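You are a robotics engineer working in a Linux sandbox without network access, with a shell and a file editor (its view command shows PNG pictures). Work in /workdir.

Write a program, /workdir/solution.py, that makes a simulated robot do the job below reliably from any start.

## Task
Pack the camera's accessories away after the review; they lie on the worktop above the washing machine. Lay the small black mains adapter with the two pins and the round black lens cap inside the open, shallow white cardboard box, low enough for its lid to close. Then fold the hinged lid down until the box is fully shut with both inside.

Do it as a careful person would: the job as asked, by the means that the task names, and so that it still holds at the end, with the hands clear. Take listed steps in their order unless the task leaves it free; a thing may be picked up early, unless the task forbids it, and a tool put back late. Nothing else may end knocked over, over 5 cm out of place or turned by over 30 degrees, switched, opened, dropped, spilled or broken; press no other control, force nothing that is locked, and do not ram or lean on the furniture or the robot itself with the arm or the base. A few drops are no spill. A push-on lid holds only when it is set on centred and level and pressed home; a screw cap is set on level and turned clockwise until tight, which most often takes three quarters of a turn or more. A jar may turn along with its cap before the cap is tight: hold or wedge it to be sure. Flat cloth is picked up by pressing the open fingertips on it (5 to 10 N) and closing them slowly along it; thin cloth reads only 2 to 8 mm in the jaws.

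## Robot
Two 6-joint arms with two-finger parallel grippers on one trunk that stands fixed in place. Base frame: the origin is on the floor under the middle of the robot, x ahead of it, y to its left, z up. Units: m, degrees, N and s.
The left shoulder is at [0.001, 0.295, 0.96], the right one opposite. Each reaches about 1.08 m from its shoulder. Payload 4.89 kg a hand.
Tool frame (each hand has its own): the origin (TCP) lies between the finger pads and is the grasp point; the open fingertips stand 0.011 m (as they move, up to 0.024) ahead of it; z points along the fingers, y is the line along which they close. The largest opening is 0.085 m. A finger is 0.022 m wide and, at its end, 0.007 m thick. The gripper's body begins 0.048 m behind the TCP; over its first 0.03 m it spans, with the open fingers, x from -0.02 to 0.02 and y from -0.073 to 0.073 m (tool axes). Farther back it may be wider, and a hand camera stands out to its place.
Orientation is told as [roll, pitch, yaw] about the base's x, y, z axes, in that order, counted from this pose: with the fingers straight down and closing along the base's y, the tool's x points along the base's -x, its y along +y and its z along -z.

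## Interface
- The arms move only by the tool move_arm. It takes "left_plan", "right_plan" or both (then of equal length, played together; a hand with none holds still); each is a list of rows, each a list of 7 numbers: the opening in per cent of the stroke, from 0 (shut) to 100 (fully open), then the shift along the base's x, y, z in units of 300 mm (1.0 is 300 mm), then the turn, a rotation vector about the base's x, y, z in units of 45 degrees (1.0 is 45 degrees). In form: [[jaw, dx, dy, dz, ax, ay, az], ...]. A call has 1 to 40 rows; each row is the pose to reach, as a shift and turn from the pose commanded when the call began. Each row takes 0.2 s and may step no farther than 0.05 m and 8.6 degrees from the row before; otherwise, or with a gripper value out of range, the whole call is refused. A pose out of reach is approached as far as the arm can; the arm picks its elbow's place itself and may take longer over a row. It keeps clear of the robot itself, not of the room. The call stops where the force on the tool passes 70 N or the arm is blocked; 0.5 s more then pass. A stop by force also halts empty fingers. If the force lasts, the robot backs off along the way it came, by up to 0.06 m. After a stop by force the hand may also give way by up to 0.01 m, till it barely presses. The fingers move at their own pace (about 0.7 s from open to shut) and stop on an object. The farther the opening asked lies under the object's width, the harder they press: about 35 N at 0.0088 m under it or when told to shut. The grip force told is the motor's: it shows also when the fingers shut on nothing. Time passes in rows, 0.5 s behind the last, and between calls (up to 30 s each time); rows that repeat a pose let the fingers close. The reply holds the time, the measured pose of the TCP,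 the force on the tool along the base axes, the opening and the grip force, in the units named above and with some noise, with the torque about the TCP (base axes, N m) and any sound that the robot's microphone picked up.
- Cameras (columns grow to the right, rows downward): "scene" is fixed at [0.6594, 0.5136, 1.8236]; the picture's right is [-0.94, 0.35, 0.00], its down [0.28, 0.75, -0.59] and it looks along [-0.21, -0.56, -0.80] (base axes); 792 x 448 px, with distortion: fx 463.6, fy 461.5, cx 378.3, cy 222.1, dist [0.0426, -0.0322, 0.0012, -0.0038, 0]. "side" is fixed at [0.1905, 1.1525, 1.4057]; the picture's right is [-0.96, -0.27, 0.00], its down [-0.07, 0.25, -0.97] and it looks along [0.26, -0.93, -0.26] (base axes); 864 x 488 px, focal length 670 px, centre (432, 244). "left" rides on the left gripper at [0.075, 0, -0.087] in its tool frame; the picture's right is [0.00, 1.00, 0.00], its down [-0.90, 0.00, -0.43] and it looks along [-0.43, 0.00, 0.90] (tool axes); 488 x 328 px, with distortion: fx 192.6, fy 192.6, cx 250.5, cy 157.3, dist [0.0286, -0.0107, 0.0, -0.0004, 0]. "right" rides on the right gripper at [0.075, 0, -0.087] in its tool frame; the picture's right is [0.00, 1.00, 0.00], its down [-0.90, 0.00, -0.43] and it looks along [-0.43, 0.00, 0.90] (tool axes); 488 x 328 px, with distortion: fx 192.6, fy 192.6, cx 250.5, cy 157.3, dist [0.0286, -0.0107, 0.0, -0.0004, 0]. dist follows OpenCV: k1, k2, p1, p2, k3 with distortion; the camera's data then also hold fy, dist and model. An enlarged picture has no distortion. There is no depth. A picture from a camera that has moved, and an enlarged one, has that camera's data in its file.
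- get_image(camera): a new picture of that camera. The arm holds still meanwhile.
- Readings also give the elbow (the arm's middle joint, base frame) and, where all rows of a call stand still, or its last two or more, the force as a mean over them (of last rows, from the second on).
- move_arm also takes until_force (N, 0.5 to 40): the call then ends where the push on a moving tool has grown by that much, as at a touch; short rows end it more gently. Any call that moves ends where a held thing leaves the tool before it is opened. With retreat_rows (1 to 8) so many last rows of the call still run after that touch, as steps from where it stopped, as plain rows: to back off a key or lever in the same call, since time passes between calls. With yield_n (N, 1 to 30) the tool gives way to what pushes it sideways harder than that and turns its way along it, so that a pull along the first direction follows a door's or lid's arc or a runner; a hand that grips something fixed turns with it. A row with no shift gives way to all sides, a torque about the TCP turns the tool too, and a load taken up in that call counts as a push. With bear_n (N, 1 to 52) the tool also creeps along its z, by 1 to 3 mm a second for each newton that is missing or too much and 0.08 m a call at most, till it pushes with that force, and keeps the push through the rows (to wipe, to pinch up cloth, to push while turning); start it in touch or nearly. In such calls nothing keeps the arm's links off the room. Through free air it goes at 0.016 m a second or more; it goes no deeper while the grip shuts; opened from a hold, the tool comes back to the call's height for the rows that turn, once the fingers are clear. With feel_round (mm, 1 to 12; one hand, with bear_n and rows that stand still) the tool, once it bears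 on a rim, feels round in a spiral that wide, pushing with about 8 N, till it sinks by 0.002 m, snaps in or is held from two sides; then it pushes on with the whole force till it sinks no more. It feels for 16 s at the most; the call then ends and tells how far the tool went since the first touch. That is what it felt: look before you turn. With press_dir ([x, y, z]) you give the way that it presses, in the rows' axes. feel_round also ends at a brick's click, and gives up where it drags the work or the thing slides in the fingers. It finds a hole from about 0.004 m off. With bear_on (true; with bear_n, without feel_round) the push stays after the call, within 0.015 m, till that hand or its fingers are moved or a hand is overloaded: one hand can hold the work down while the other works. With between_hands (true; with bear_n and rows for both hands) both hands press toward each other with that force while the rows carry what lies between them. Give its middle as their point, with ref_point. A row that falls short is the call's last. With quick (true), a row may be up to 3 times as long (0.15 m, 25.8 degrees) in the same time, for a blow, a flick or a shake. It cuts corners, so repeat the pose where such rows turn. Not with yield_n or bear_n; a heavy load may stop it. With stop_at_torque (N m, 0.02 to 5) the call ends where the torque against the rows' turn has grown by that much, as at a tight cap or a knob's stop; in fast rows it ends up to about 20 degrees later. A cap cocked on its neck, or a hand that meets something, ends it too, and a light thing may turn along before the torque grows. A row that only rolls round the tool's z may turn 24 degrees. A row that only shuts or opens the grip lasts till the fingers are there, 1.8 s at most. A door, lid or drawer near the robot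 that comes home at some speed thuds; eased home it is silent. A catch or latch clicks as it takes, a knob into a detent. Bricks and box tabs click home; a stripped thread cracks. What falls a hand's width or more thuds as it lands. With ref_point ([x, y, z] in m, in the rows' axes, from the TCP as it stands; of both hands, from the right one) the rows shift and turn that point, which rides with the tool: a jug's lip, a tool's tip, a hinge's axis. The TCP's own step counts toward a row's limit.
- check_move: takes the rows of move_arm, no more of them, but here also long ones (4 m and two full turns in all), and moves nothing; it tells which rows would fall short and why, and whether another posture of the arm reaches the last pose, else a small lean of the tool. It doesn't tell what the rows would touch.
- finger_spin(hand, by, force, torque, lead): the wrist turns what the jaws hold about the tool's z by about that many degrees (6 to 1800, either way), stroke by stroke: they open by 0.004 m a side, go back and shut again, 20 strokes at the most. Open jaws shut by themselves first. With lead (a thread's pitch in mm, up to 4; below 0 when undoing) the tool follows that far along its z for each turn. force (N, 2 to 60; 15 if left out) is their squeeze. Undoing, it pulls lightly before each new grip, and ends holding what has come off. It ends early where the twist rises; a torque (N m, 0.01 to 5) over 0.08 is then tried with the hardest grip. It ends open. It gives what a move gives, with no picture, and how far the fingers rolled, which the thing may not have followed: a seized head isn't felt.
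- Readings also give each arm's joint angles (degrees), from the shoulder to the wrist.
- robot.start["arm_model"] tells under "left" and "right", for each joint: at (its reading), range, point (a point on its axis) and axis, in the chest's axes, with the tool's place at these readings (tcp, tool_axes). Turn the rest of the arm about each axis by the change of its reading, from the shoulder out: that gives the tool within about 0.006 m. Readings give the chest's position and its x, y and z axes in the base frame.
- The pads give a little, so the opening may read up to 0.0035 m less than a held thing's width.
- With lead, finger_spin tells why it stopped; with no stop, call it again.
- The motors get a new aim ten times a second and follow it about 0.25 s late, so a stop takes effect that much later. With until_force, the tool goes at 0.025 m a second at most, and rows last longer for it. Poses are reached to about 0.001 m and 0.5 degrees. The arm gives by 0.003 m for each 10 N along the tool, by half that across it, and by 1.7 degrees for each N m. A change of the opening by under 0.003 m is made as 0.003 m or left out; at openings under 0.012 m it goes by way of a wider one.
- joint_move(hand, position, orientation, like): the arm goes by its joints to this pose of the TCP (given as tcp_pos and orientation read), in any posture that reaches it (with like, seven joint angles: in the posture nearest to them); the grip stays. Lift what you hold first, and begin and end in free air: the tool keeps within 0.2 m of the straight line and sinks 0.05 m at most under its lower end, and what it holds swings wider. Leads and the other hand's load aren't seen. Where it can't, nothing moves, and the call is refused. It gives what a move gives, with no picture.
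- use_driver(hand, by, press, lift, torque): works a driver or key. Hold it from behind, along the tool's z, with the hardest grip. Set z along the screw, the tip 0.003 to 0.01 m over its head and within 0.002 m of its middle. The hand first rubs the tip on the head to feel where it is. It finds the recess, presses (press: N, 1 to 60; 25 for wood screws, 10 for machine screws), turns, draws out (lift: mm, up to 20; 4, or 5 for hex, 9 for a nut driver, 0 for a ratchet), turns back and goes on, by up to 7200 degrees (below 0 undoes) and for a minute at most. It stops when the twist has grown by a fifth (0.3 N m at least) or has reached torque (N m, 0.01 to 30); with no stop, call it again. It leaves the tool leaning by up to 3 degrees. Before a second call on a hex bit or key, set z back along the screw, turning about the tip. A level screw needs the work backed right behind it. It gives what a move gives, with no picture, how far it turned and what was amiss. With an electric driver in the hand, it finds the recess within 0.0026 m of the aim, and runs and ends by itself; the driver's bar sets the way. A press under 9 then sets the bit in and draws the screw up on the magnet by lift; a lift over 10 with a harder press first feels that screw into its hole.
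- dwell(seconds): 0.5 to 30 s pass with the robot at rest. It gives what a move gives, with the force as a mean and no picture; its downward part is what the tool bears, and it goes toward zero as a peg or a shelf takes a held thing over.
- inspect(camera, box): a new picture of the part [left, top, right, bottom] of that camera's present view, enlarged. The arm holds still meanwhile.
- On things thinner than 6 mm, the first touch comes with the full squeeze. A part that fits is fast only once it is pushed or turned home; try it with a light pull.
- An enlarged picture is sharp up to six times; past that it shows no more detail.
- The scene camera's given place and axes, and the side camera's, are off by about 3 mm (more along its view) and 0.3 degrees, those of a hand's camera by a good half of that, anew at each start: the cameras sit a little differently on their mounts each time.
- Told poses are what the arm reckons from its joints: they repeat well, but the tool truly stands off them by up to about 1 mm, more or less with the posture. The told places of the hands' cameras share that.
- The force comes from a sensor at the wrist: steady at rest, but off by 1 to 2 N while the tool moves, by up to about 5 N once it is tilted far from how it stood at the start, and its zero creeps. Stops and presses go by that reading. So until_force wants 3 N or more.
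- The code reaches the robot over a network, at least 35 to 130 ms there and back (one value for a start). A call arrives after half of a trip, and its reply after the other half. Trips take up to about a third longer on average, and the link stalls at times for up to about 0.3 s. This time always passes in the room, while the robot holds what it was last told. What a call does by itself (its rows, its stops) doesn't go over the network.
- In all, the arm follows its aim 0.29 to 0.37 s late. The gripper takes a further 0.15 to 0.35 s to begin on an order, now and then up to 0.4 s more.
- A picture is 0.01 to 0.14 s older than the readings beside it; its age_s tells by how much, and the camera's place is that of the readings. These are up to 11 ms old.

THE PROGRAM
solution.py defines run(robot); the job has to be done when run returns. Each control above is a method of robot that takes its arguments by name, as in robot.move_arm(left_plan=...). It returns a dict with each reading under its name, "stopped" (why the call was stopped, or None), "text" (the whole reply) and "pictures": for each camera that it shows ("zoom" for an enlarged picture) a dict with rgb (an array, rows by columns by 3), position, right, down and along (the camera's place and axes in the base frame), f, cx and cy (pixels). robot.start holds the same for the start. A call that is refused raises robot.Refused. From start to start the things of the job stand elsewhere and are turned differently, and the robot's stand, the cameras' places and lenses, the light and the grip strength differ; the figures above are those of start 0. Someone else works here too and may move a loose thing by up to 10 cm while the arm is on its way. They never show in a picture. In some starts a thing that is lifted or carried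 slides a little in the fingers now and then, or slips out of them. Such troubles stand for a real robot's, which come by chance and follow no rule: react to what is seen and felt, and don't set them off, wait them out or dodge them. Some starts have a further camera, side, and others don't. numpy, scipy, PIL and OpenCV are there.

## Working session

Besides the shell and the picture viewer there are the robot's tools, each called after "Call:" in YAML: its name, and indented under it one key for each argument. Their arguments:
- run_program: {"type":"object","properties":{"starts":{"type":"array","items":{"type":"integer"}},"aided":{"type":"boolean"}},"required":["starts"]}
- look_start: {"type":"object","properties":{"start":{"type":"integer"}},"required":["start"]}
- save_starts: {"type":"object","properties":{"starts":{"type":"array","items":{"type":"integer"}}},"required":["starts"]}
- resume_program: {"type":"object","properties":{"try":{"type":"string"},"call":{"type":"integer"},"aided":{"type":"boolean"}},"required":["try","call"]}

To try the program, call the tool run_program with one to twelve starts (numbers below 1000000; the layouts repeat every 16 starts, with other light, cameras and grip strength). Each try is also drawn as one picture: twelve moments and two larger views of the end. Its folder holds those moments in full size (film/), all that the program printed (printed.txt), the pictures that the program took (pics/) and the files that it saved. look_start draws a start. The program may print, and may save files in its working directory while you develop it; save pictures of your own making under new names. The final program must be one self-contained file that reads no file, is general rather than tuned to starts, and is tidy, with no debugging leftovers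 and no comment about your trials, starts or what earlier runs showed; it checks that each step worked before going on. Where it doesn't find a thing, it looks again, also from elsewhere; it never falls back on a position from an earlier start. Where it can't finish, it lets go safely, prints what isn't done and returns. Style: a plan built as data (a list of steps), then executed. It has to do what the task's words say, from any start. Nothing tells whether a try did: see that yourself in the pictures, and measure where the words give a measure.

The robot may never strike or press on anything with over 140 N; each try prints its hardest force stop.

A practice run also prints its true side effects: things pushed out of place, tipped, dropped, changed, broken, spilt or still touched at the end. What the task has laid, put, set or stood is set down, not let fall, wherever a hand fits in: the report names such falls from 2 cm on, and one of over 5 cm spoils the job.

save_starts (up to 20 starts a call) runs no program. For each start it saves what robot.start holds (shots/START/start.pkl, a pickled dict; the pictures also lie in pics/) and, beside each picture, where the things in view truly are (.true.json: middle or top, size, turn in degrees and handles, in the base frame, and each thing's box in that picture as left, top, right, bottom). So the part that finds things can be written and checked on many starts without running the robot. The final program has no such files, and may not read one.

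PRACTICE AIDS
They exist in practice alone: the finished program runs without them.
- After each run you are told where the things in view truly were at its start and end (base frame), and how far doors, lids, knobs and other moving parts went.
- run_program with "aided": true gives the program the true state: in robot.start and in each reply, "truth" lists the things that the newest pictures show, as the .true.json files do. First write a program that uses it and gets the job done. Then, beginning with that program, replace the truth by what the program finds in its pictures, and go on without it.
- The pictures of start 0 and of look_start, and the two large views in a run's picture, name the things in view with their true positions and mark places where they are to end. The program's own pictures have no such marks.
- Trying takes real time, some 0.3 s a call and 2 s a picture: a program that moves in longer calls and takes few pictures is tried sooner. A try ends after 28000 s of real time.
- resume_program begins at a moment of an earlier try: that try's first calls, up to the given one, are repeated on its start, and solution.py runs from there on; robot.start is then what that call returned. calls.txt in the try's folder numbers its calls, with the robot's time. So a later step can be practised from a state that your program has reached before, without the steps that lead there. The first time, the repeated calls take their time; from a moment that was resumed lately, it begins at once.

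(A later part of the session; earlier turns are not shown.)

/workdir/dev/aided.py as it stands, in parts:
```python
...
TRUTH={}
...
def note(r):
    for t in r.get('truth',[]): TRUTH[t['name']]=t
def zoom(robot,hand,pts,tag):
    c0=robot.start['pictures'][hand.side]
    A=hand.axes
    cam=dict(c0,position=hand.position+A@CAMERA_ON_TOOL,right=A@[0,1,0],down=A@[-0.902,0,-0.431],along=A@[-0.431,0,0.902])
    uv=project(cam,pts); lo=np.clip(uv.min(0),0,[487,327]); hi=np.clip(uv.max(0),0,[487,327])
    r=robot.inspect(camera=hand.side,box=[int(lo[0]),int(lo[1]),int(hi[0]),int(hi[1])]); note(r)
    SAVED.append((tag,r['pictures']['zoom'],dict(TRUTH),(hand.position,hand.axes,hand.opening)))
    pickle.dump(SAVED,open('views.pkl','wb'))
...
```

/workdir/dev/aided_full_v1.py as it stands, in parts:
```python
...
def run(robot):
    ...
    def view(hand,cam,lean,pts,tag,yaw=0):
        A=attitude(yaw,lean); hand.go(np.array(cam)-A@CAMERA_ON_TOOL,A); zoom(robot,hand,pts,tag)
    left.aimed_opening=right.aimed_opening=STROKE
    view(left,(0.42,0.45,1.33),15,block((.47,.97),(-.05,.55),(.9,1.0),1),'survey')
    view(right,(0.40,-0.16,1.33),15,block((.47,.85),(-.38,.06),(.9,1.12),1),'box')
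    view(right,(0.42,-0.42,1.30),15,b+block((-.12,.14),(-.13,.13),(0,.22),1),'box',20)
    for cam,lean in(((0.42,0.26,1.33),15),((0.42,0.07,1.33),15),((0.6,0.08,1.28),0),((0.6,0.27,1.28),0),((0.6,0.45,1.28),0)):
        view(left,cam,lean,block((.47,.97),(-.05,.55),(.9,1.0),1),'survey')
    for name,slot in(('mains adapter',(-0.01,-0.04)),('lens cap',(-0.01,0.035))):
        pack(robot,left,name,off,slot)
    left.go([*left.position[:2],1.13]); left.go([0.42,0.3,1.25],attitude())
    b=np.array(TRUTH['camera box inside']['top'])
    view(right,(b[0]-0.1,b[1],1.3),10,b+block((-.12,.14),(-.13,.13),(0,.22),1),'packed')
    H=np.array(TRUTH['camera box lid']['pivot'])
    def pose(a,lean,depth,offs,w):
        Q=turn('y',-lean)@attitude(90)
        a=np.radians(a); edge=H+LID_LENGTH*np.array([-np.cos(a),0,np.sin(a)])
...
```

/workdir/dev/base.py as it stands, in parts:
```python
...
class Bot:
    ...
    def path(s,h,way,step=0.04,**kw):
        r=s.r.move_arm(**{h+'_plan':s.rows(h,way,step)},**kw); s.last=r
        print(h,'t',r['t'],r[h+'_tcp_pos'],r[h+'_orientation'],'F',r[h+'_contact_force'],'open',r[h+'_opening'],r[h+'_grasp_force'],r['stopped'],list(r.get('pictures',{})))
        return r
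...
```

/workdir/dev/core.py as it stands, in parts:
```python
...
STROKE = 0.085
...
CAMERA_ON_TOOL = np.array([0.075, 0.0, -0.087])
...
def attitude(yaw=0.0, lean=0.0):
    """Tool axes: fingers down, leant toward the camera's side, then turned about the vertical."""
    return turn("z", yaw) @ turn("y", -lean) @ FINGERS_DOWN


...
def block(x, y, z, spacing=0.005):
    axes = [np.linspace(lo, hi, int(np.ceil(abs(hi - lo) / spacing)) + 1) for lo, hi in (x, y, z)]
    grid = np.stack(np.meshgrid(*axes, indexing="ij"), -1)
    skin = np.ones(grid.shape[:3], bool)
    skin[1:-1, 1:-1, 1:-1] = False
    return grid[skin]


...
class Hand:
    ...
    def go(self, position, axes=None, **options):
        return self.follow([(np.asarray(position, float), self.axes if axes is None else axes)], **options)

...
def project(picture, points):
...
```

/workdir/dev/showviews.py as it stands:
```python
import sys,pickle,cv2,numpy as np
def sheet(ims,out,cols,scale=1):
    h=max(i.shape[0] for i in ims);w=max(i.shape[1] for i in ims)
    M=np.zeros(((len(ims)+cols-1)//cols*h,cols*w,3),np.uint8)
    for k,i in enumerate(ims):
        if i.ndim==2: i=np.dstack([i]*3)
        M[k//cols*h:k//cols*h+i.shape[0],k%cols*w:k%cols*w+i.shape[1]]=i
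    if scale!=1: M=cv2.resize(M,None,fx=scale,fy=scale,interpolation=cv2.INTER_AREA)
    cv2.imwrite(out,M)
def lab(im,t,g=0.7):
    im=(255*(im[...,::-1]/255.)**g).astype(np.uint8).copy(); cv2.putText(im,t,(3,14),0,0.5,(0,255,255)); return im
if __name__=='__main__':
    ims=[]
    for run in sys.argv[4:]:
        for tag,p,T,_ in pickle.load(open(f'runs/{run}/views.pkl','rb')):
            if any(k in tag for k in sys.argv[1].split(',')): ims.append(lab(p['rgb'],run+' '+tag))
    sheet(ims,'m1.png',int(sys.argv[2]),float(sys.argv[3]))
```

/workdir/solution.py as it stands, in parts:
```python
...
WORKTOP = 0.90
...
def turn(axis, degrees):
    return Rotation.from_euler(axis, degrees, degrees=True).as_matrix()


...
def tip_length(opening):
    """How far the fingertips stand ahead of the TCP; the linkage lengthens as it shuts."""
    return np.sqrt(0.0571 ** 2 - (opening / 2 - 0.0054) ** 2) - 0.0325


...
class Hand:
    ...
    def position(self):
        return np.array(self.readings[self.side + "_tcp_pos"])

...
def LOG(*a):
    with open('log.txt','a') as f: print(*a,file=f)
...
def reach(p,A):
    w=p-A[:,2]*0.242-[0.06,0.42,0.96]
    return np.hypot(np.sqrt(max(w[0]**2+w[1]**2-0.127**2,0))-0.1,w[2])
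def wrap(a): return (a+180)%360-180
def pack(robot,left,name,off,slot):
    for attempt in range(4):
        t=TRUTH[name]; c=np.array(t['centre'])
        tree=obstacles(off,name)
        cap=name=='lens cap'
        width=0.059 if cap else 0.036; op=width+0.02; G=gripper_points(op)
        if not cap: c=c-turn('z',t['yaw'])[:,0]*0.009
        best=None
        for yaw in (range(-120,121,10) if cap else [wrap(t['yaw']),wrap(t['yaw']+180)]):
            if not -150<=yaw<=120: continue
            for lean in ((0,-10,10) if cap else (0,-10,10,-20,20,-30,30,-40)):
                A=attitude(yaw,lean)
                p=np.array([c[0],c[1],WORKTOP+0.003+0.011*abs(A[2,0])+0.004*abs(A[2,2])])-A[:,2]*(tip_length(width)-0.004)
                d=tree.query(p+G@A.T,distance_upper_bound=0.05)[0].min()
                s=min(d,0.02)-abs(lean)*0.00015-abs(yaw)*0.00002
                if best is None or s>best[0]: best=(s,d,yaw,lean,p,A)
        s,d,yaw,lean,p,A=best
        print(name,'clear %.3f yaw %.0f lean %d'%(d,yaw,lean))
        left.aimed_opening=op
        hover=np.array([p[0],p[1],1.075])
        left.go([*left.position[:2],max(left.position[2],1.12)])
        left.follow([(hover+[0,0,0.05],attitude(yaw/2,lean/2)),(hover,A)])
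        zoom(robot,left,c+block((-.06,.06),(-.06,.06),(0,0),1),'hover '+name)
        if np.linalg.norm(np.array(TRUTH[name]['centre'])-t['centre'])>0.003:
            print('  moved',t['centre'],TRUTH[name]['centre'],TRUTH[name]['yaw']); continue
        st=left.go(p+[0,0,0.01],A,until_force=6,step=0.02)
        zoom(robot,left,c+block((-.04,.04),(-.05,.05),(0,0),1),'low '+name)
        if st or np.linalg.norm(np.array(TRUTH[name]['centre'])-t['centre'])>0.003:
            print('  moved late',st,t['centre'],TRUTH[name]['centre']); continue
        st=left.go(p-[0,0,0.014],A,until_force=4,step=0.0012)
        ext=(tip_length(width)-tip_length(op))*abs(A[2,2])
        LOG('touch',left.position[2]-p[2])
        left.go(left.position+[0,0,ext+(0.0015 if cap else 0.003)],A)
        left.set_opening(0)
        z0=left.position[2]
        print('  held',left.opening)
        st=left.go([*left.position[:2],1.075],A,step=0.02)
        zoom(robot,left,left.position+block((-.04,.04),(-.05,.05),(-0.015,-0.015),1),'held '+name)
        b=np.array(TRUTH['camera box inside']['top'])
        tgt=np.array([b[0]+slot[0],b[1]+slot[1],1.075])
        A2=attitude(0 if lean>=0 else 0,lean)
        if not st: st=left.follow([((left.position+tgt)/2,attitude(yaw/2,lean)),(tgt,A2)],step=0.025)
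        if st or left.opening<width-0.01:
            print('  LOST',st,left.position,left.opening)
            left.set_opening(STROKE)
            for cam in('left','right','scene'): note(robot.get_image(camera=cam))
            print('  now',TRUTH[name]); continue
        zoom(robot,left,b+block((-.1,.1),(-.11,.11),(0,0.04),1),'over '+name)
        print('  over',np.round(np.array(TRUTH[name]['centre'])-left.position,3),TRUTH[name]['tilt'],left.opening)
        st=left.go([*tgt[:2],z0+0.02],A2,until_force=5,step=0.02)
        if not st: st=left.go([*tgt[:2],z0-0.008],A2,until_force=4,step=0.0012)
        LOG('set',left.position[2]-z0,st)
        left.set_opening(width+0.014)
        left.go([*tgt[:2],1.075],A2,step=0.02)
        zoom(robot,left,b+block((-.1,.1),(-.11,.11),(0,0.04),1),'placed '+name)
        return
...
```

Call:
run_program:
  starts: [0]
  aided: true

```text
start 0: the program ran to its end; ended at 204 s after 131 calls; force stops 0; side effects: none; picture: runs/009_start0/film.png
truly, at the start (base frame, m): mains adapter middle [0.518, 0.28, 0.912], turned 84.0 degrees; camera box inside top [0.6, -0.21, 0.903], turned -90.0 degrees; lens cap middle [0.72, 0.16, 0.905], turned -90.0 degrees; camera box lid middle [0.7, -0.21, 1.026], turned to 98.0 degrees (shut 0.0, open 150.0); right heat dial middle [0.801, -0.262, 1.192], turned to 0.0 degrees (shut 0.0, open 300.0); latte mug middle [0.571, -0.007, 0.964], turned 166.0 degrees; fryer timer dial middle [0.806, -0.154, 1.192], turned to 0.0 degrees (shut 0.0, open 300.0)
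truly, at the end (base frame, m): mains adapter middle [0.762, 0.261, 0.912], turned 0.0 degrees; camera box inside top [0.6, -0.21, 0.903], turned -90.0 degrees; lens cap middle [0.738, 0.155, 0.905], turned -88.0 degrees; camera box lid middle [0.7, -0.21, 1.026], turned to 98.0 degrees (shut 0.0, open 150.0); tumbler middle [0.62, 0.225, 0.946], turned -90.0 degrees; tea mug middle [0.641, 0.048, 0.954], turned 167.0 degrees; drink bottle middle [0.9, 0.078, 1.018], turned -70.0 degrees; latte mug middle [0.571, -0.007, 0.964], turned 166.0 degrees; cereal bowl middle [0.94, 0.245, 0.934], turned -90.0 degrees; soap drawer middle [0.542, 0.154, 0.791], slid to 0.0 (shut 0.0, open 0.19); bottle cap middle [0.9, 0.078, 1.122], turned -70.0 degrees; left fryer drawer middle [0.828, -0.091, 0.992], slid to 0.0 (shut 0.0, open 0.2); left heat dial middle [0.812, -0.046, 1.192], turned to 0.0 degrees (shut 0.0, open 300.0); guide leaflet middle [0.6, -0.155, 0.904], its own corners [[0.548, -0.123, 0.904], [0.552, -0.193, 0.904], [0.652, -0.187, 0.904], [0.648, -0.117, 0.904]], 100% lying open; hot button middle [0.477, -0.022, 0.754], slid to -0.0 (shut 0.0, open 0.002); soak button middle [0.477, -0.059, 0.754], slid to -0.0 (shut 0.0, open 0.002)
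truly, parts that move: camera box lid turns from 0 (shut) to 150 (open) degrees: 98 at the start, 98 to 98 on the way, 98 at the end; right heat dial turns from 0 (shut) to 300 (open) degrees: 0 at the start, 0 to 0 on the way, 0 at the end; fryer timer dial turns from 0 (shut) to 300 (open) degrees: 0 at the start, 0 to 0 on the way, 0 at the end; soap drawer slides from 0 (shut) to 190 (open) mm: 0 at the start, 0 to 0 on the way, 0 at the end; hot button slides from 0 (shut) to 2 (open) mm: -0 at the start, -0 to -0 on the way, -0 at the end; left heat dial turns from 0 (shut) to 300 (open) degrees: 0 at the start, 0 to 0 on the way, 0 at the end; soak button slides from 0 (shut) to 2 (open) mm: -0 at the start, -0 to -0 on the way, -0 at the end; rinse button slides from 0 (shut) to 2 (open) mm: -0 at the start, -0 to -0 on the way, -0 at the end
mains adapter step 0.031: [  2   1 -16]/0 [  1   1 -16]/0 [  1   1 -16]/0 [  1   1 -16]/0 [  2   1 -16]/0 [  1   0 -16]/0 [  1   1 -16]/0 [  1   1 -16]/0 [  2   1 -16]/0 [  1   1 -16]/0 [  1   1 -16]/0 [  2   1 -16]/0 [  1   1 -18]/2 [  1   1 -18]/2 kept
lens cap step 0.031: [  0   1 -16]/0 [  0   1 -16]/1 [  0   1 -16]/0 [  0   1 -16]/0 [  0   2 -17]/0 [  0   1 -16]/0 [  0   1 -16]/0 [  0   1 -20]/1 kept
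lens cap step 0.008: [ -1   1 -16]/1 [  0   0 -16]/0 [ -1   1 -16]/1 [ -1   1 -16]/1 [  0   1 -16]/0 [ -1   1 -16]/1 [ -1   1 -16]/1 [ -1   1 -16]/0 kept
lens cap step 0.031: [ -1   1 -16]/0 [ -1   1 -16]/0 [ -1   1 -15]/0 [ -1   1 -15]/0 [ -1   1 -21]/0 [ -1   1 -20]/0 [  0   0 -21]/0 [  0   1 -20]/0 kept
lens cap step 0.008: [  0   1 -16]/0 [  0   1 -16]/0 [  1   1 -16]/1 LOST
```

```bash
cd /workdir
cat > dev/ortho.py <<'E'
import sys,pickle,cv2,numpy as np
sys.path.insert(0,'dev')
from core import *
from showviews import sheet,lab
def ortho(p,z,x=(0.45,1.0),y=(-0.35,0.4),res=0.001):
    X,Y=np.meshgrid(np.arange(*x,res),np.arange(*y,res),indexing='ij')
    uv=project(p,np.stack([X,Y,np.full_like(X,z)],-1)).astype(np.float32)
    return cv2.remap(p['rgb'],uv[...,0],uv[...,1],cv2.INTER_LINEAR)
E
cat dev/core.py dev/aided.py > solution.py; cat >> solution.py <<'E'
def run(robot):
    note(robot.start)
    rd=dict(robot.start); left=Hand(robot,'left',rd); right=Hand(robot,'right',rd)
    b=np.array(TRUTH['camera box inside']['top']); off=np.array([b[0]-0.6,b[1]+0.21,0])
    def view(hand,cam,lean,pts,tag,yaw=0):
        A=attitude(yaw,lean); hand.go(np.array(cam)+off-A@CAMERA_ON_TOOL,A); zoom(robot,hand,pts+off,tag)
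    left.aimed_opening=right.aimed_opening=STROKE
    roi=block((.55,.85),(-.14,.14),(.9,1.05),1)
    view(right,(0.42,-0.42,1.30),15,roi,'a',20)
    view(left,(0.6,0.08,1.28),0,roi,'top')
    view(left,(0.66,0.08,1.28),-20,roi,'top2')
    view(left,(0.70,0.3,1.15),20,roi,'fromleft',-90)
    view(left,(0.74,0.3,1.12),35,block((.62,.85),(-.1,.0),(.9,1.2),1),'fromleft2',-90)
    view(left,(0.45,0.05,1.2),30,block((.7,.85),(-.2,.1),(.9,1.2),1),'front',0)
E
```

```text
(no output)
```

Call:
run_program:
  starts: [6]
  aided: true

```text
start 6: the program ran to its end; ended at 16 s after 12 calls; force stops 0; side effects: none; picture: runs/010_start6/film.png
truly, at the start (base frame, m): mains adapter middle [0.781, 0.335, 0.912], turned -174.0 degrees; camera box inside top [0.65, -0.11, 0.903], turned -90.0 degrees; lens cap middle [0.77, 0.26, 0.905], turned -90.0 degrees; camera box lid middle [0.75, -0.111, 1.026], turned to 98.0 degrees (shut 0.0, open 150.0); camera box middle [0.65, -0.11, 0.918], turned -90.0 degrees; guide leaflet middle [0.65, -0.055, 0.904], its own corners [[0.598, -0.023, 0.904], [0.602, -0.093, 0.904], [0.702, -0.087, 0.904], [0.698, -0.018, 0.904]], 100% lying open; latte mug middle [0.621, 0.093, 0.964], turned 166.0 degrees; right heat dial middle [0.85, -0.162, 1.192], turned to 0.0 degrees (shut 0.0, open 300.0); fryer timer dial middle [0.856, -0.054, 1.192], turned to 0.0 degrees (shut 0.0, open 300.0)
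truly, at the end (base frame, m): mains adapter middle [0.781, 0.335, 0.912], turned -174.0 degrees; camera box inside top [0.65, -0.11, 0.903], turned -90.0 degrees; lens cap middle [0.77, 0.26, 0.905], turned -90.0 degrees; camera box lid middle [0.75, -0.111, 1.026], turned to 98.0 degrees (shut 0.0, open 150.0); latte mug middle [0.621, 0.093, 0.964], turned 166.0 degrees; tea mug middle [0.691, 0.148, 0.954], turned 167.0 degrees; left heat dial middle [0.862, 0.054, 1.192], turned to 0.0 degrees (shut 0.0, open 300.0); tumbler middle [0.67, 0.325, 0.946], turned -90.0 degrees; right heat dial middle [0.85, -0.162, 1.192], turned to 0.0 degrees (shut 0.0, open 300.0); fryer timer dial middle [0.856, -0.054, 1.192], turned to 0.0 degrees (shut 0.0, open 300.0); guide leaflet middle [0.65, -0.055, 0.904], its own corners [[0.598, -0.023, 0.904], [0.602, -0.093, 0.904], [0.702, -0.087, 0.904], [0.698, -0.018, 0.904]], 100% lying open; bottle cap middle [0.95, 0.178, 1.122], turned -70.0 degrees; left fryer drawer middle [0.878, 0.009, 0.992], slid to 0.0 (shut 0.0, open 0.2); camera box middle [0.65, -0.11, 0.918], turned -90.0 degrees; drink bottle middle [0.95, 0.178, 1.018], turned -70.0 degrees; soap drawer middle [0.593, 0.254, 0.791], slid to 0.0 (shut 0.0, open 0.19)
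truly, parts that move: camera box lid turns from 0 (shut) to 150 (open) degrees: 98 at the start, 98 to 98 on the way, 98 at the end; right heat dial turns from 0 (shut) to 300 (open) degrees: 0 at the start, 0 to 0 on the way, 0 at the end; fryer timer dial turns from 0 (shut) to 300 (open) degrees: 0 at the start, 0 to 0 on the way, 0 at the end; right fryer drawer slides from 0 (shut) to 200 (open) mm: 0 at the start, 0 to 0 on the way, 0 at the end; left heat dial turns from 0 (shut) to 300 (open) degrees: 0 at the start, 0 to 0 on the way, 0 at the end; left fryer drawer slides from 0 (shut) to 200 (open) mm: 0 at the start, 0 to 0 on the way, 0 at the end; soap drawer slides from 0 (shut) to 190 (open) mm: 0 at the start, 0 to 0 on the way, 0 at the end
```

```bash
cd /workdir; python3 - <<'E'
import sys,pickle,cv2,numpy as np
sys.path.insert(0,'dev')
from ortho import *
V=pickle.load(open('runs/010_start6/views.pkl','rb'))
ims=[cv2.resize(lab(p['rgb'],t,0.55),None,fx=1.3,fy=1.3,interpolation=cv2.INTER_CUBIC) for t,p,_,_ in V]
sheet(ims,'m1.png',3)
E
```

```text
(no output)
```

View /workdir/m1.png

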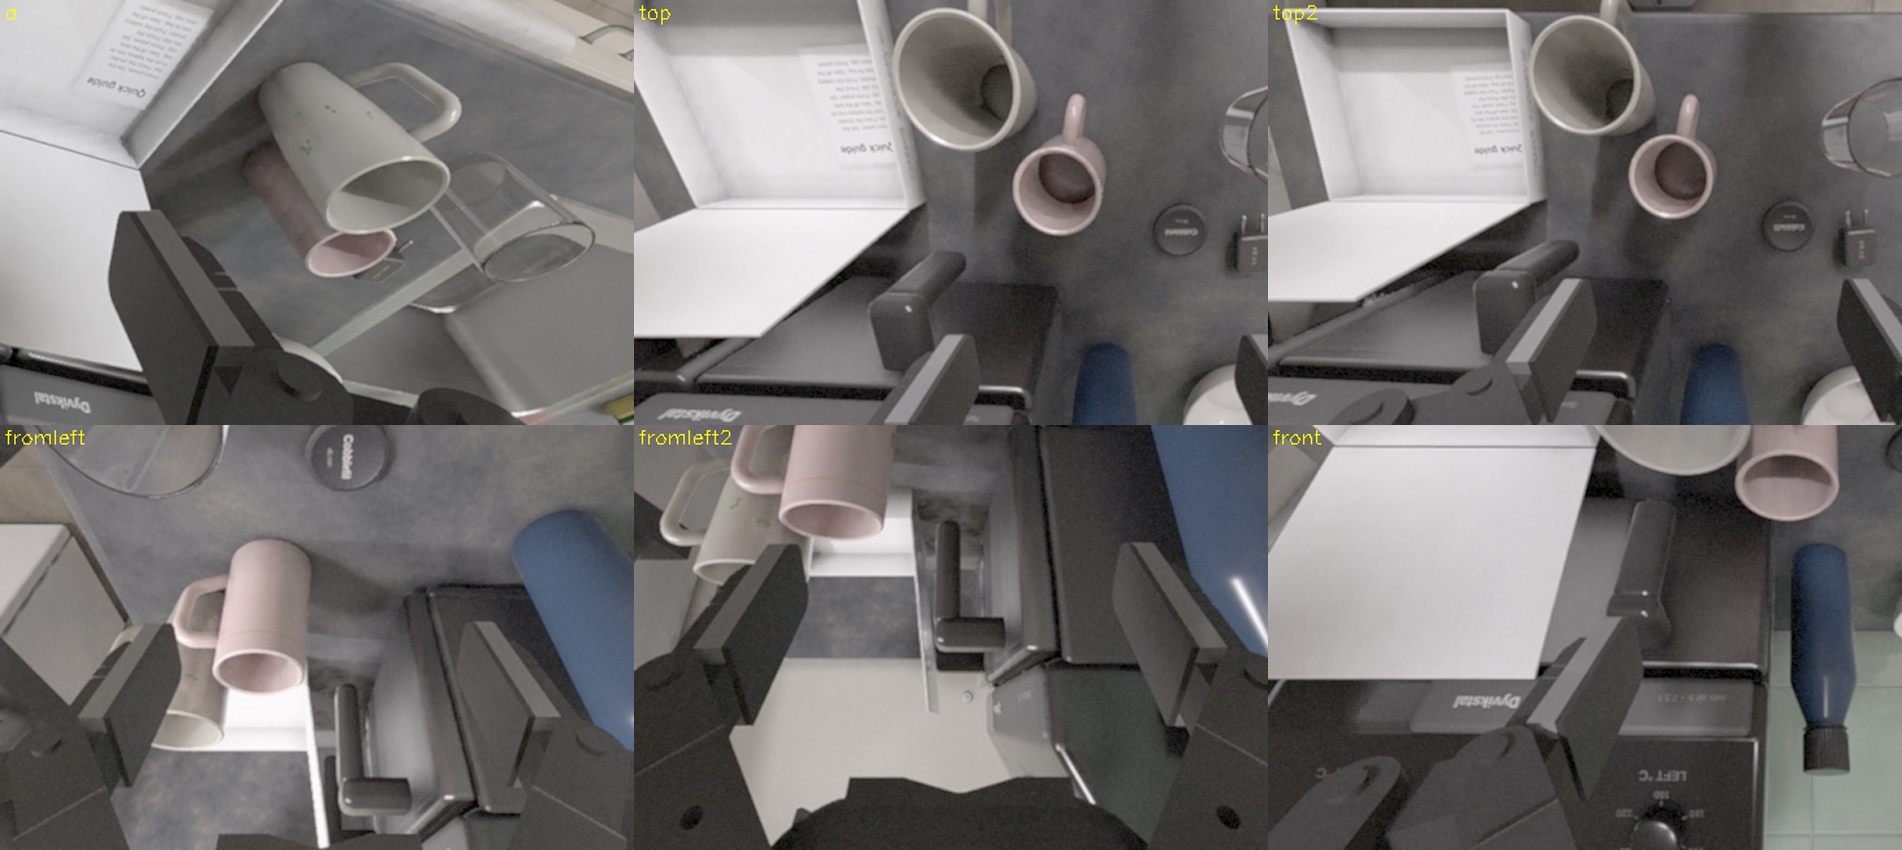

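```bash
cd /workdir; python3 - <<'E'
s=open('dev/aided_full_v1.py').read()
s=s.replace("op=width+0.02; G","op=width+0.014; G")
s=s.replace("""        for yaw in (range(-120,121,10) if cap else [wrap(t['yaw']),wrap(t['yaw']+180)]):
            if not -150<=yaw<=120: continue
            for lean in ((0,-10,10) if cap else (0,-10,10,-20,20,-30,30,-40)):
                A=attitude(yaw,lean)
                p=np.array([c[0],c[1],WORKTOP+0.003+0.011*abs(A[2,0])+0.004*abs(A[2,2])])-A[:,2]*(tip_length(width)-0.004)
                d=tree.query(p+G@A.T,distance_upper_bound=0.05)[0].min()
                s=min(d,0.02)-abs(lean)*0.00015-abs(yaw)*0.00002
                if best is None or s>best[0]: best=(s,d,yaw,lean,p,A)
""","""        for yaw,e in ([(y,0) for y in range(-120,121,10)] if cap else [(wrap(t['yaw']+h+e),e) for h in(0,180) for e in(0,-8,8)]):
          if not -150<=yaw<=120: continue
          for sh in ((0,) if cap else (0,-0.008,0.008)):
            for lean in ((0,-10,10) if cap else (0,-10,10,-20,20,-30,30,-40,40)):
                A=attitude(yaw,lean)
                p=np.array([c[0],c[1],WORKTOP+0.003+0.011*abs(A[2,0])+0.004*abs(A[2,2])])-A[:,2]*(tip_length(width)-0.004)+turn('z',t['yaw'])[:,0]*sh
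                d=tree.query(p+G@A.T,distance_upper_bound=0.05)[0].min()
                s=min(d,0.015)-abs(lean)*0.00012-abs(yaw)*0.00001-abs(e)*0.0003-abs(sh)*0.3
                if best is None or s>best[0]: best=(s,d,yaw,lean,p,A)
""")
s=s.replace("A2=attitude(0 if lean>=0 else 0,lean)","yaw2=min((0,-60,60,110),key=lambda y:max(reach(tgt,attitude(y,lean)),0.78)+abs(y)*1e-5); A2=attitude(yaw2,lean)")
s=s.replace("attitude(yaw/2,lean)),(tgt","attitude((yaw+yaw2)/2,lean)),(tgt")
s=s.replace("""        zoom(robot,left,left.position+block((-.04,.04),(-.05,.05),(-0.015,-0.015),1),'held '+name)
""","""        zoom(robot,left,left.position+block((-.04,.04),(-.05,.05),(-0.015,-0.015),1),'held '+name)
        print('  up',np.round(np.array(TRUTH[name]['centre'])-left.position,3),TRUTH[name]['tilt'])
""")
s=s.replace("print('  LOST',st,left.position,left.opening)","print('  LOST',left.position,left.opening)")
s=s.replace("print('  now',TRUTH[name]); continue","print('  now',TRUTH[name]['centre'],TRUTH[name]['tilt']); return")
s=s.replace("print('  moved late',st,","print('  moved late',bool(st),")
s=s.replace("(-0.01,-0.04)),('lens cap',(-0.01,0.035))","(-0.02,-0.025)),('lens cap',(-0.01,0.045))")
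s=s.replace("        LOG('set',left.position[2]-z0,st)","        print('  set %.4f'%(left.position[2]-z0),bool(st))")
open('dev/aided_full_v2.py','w').write(s)
E
cp dev/aided_full_v2.py solution.py
```

```text
(no output)
```

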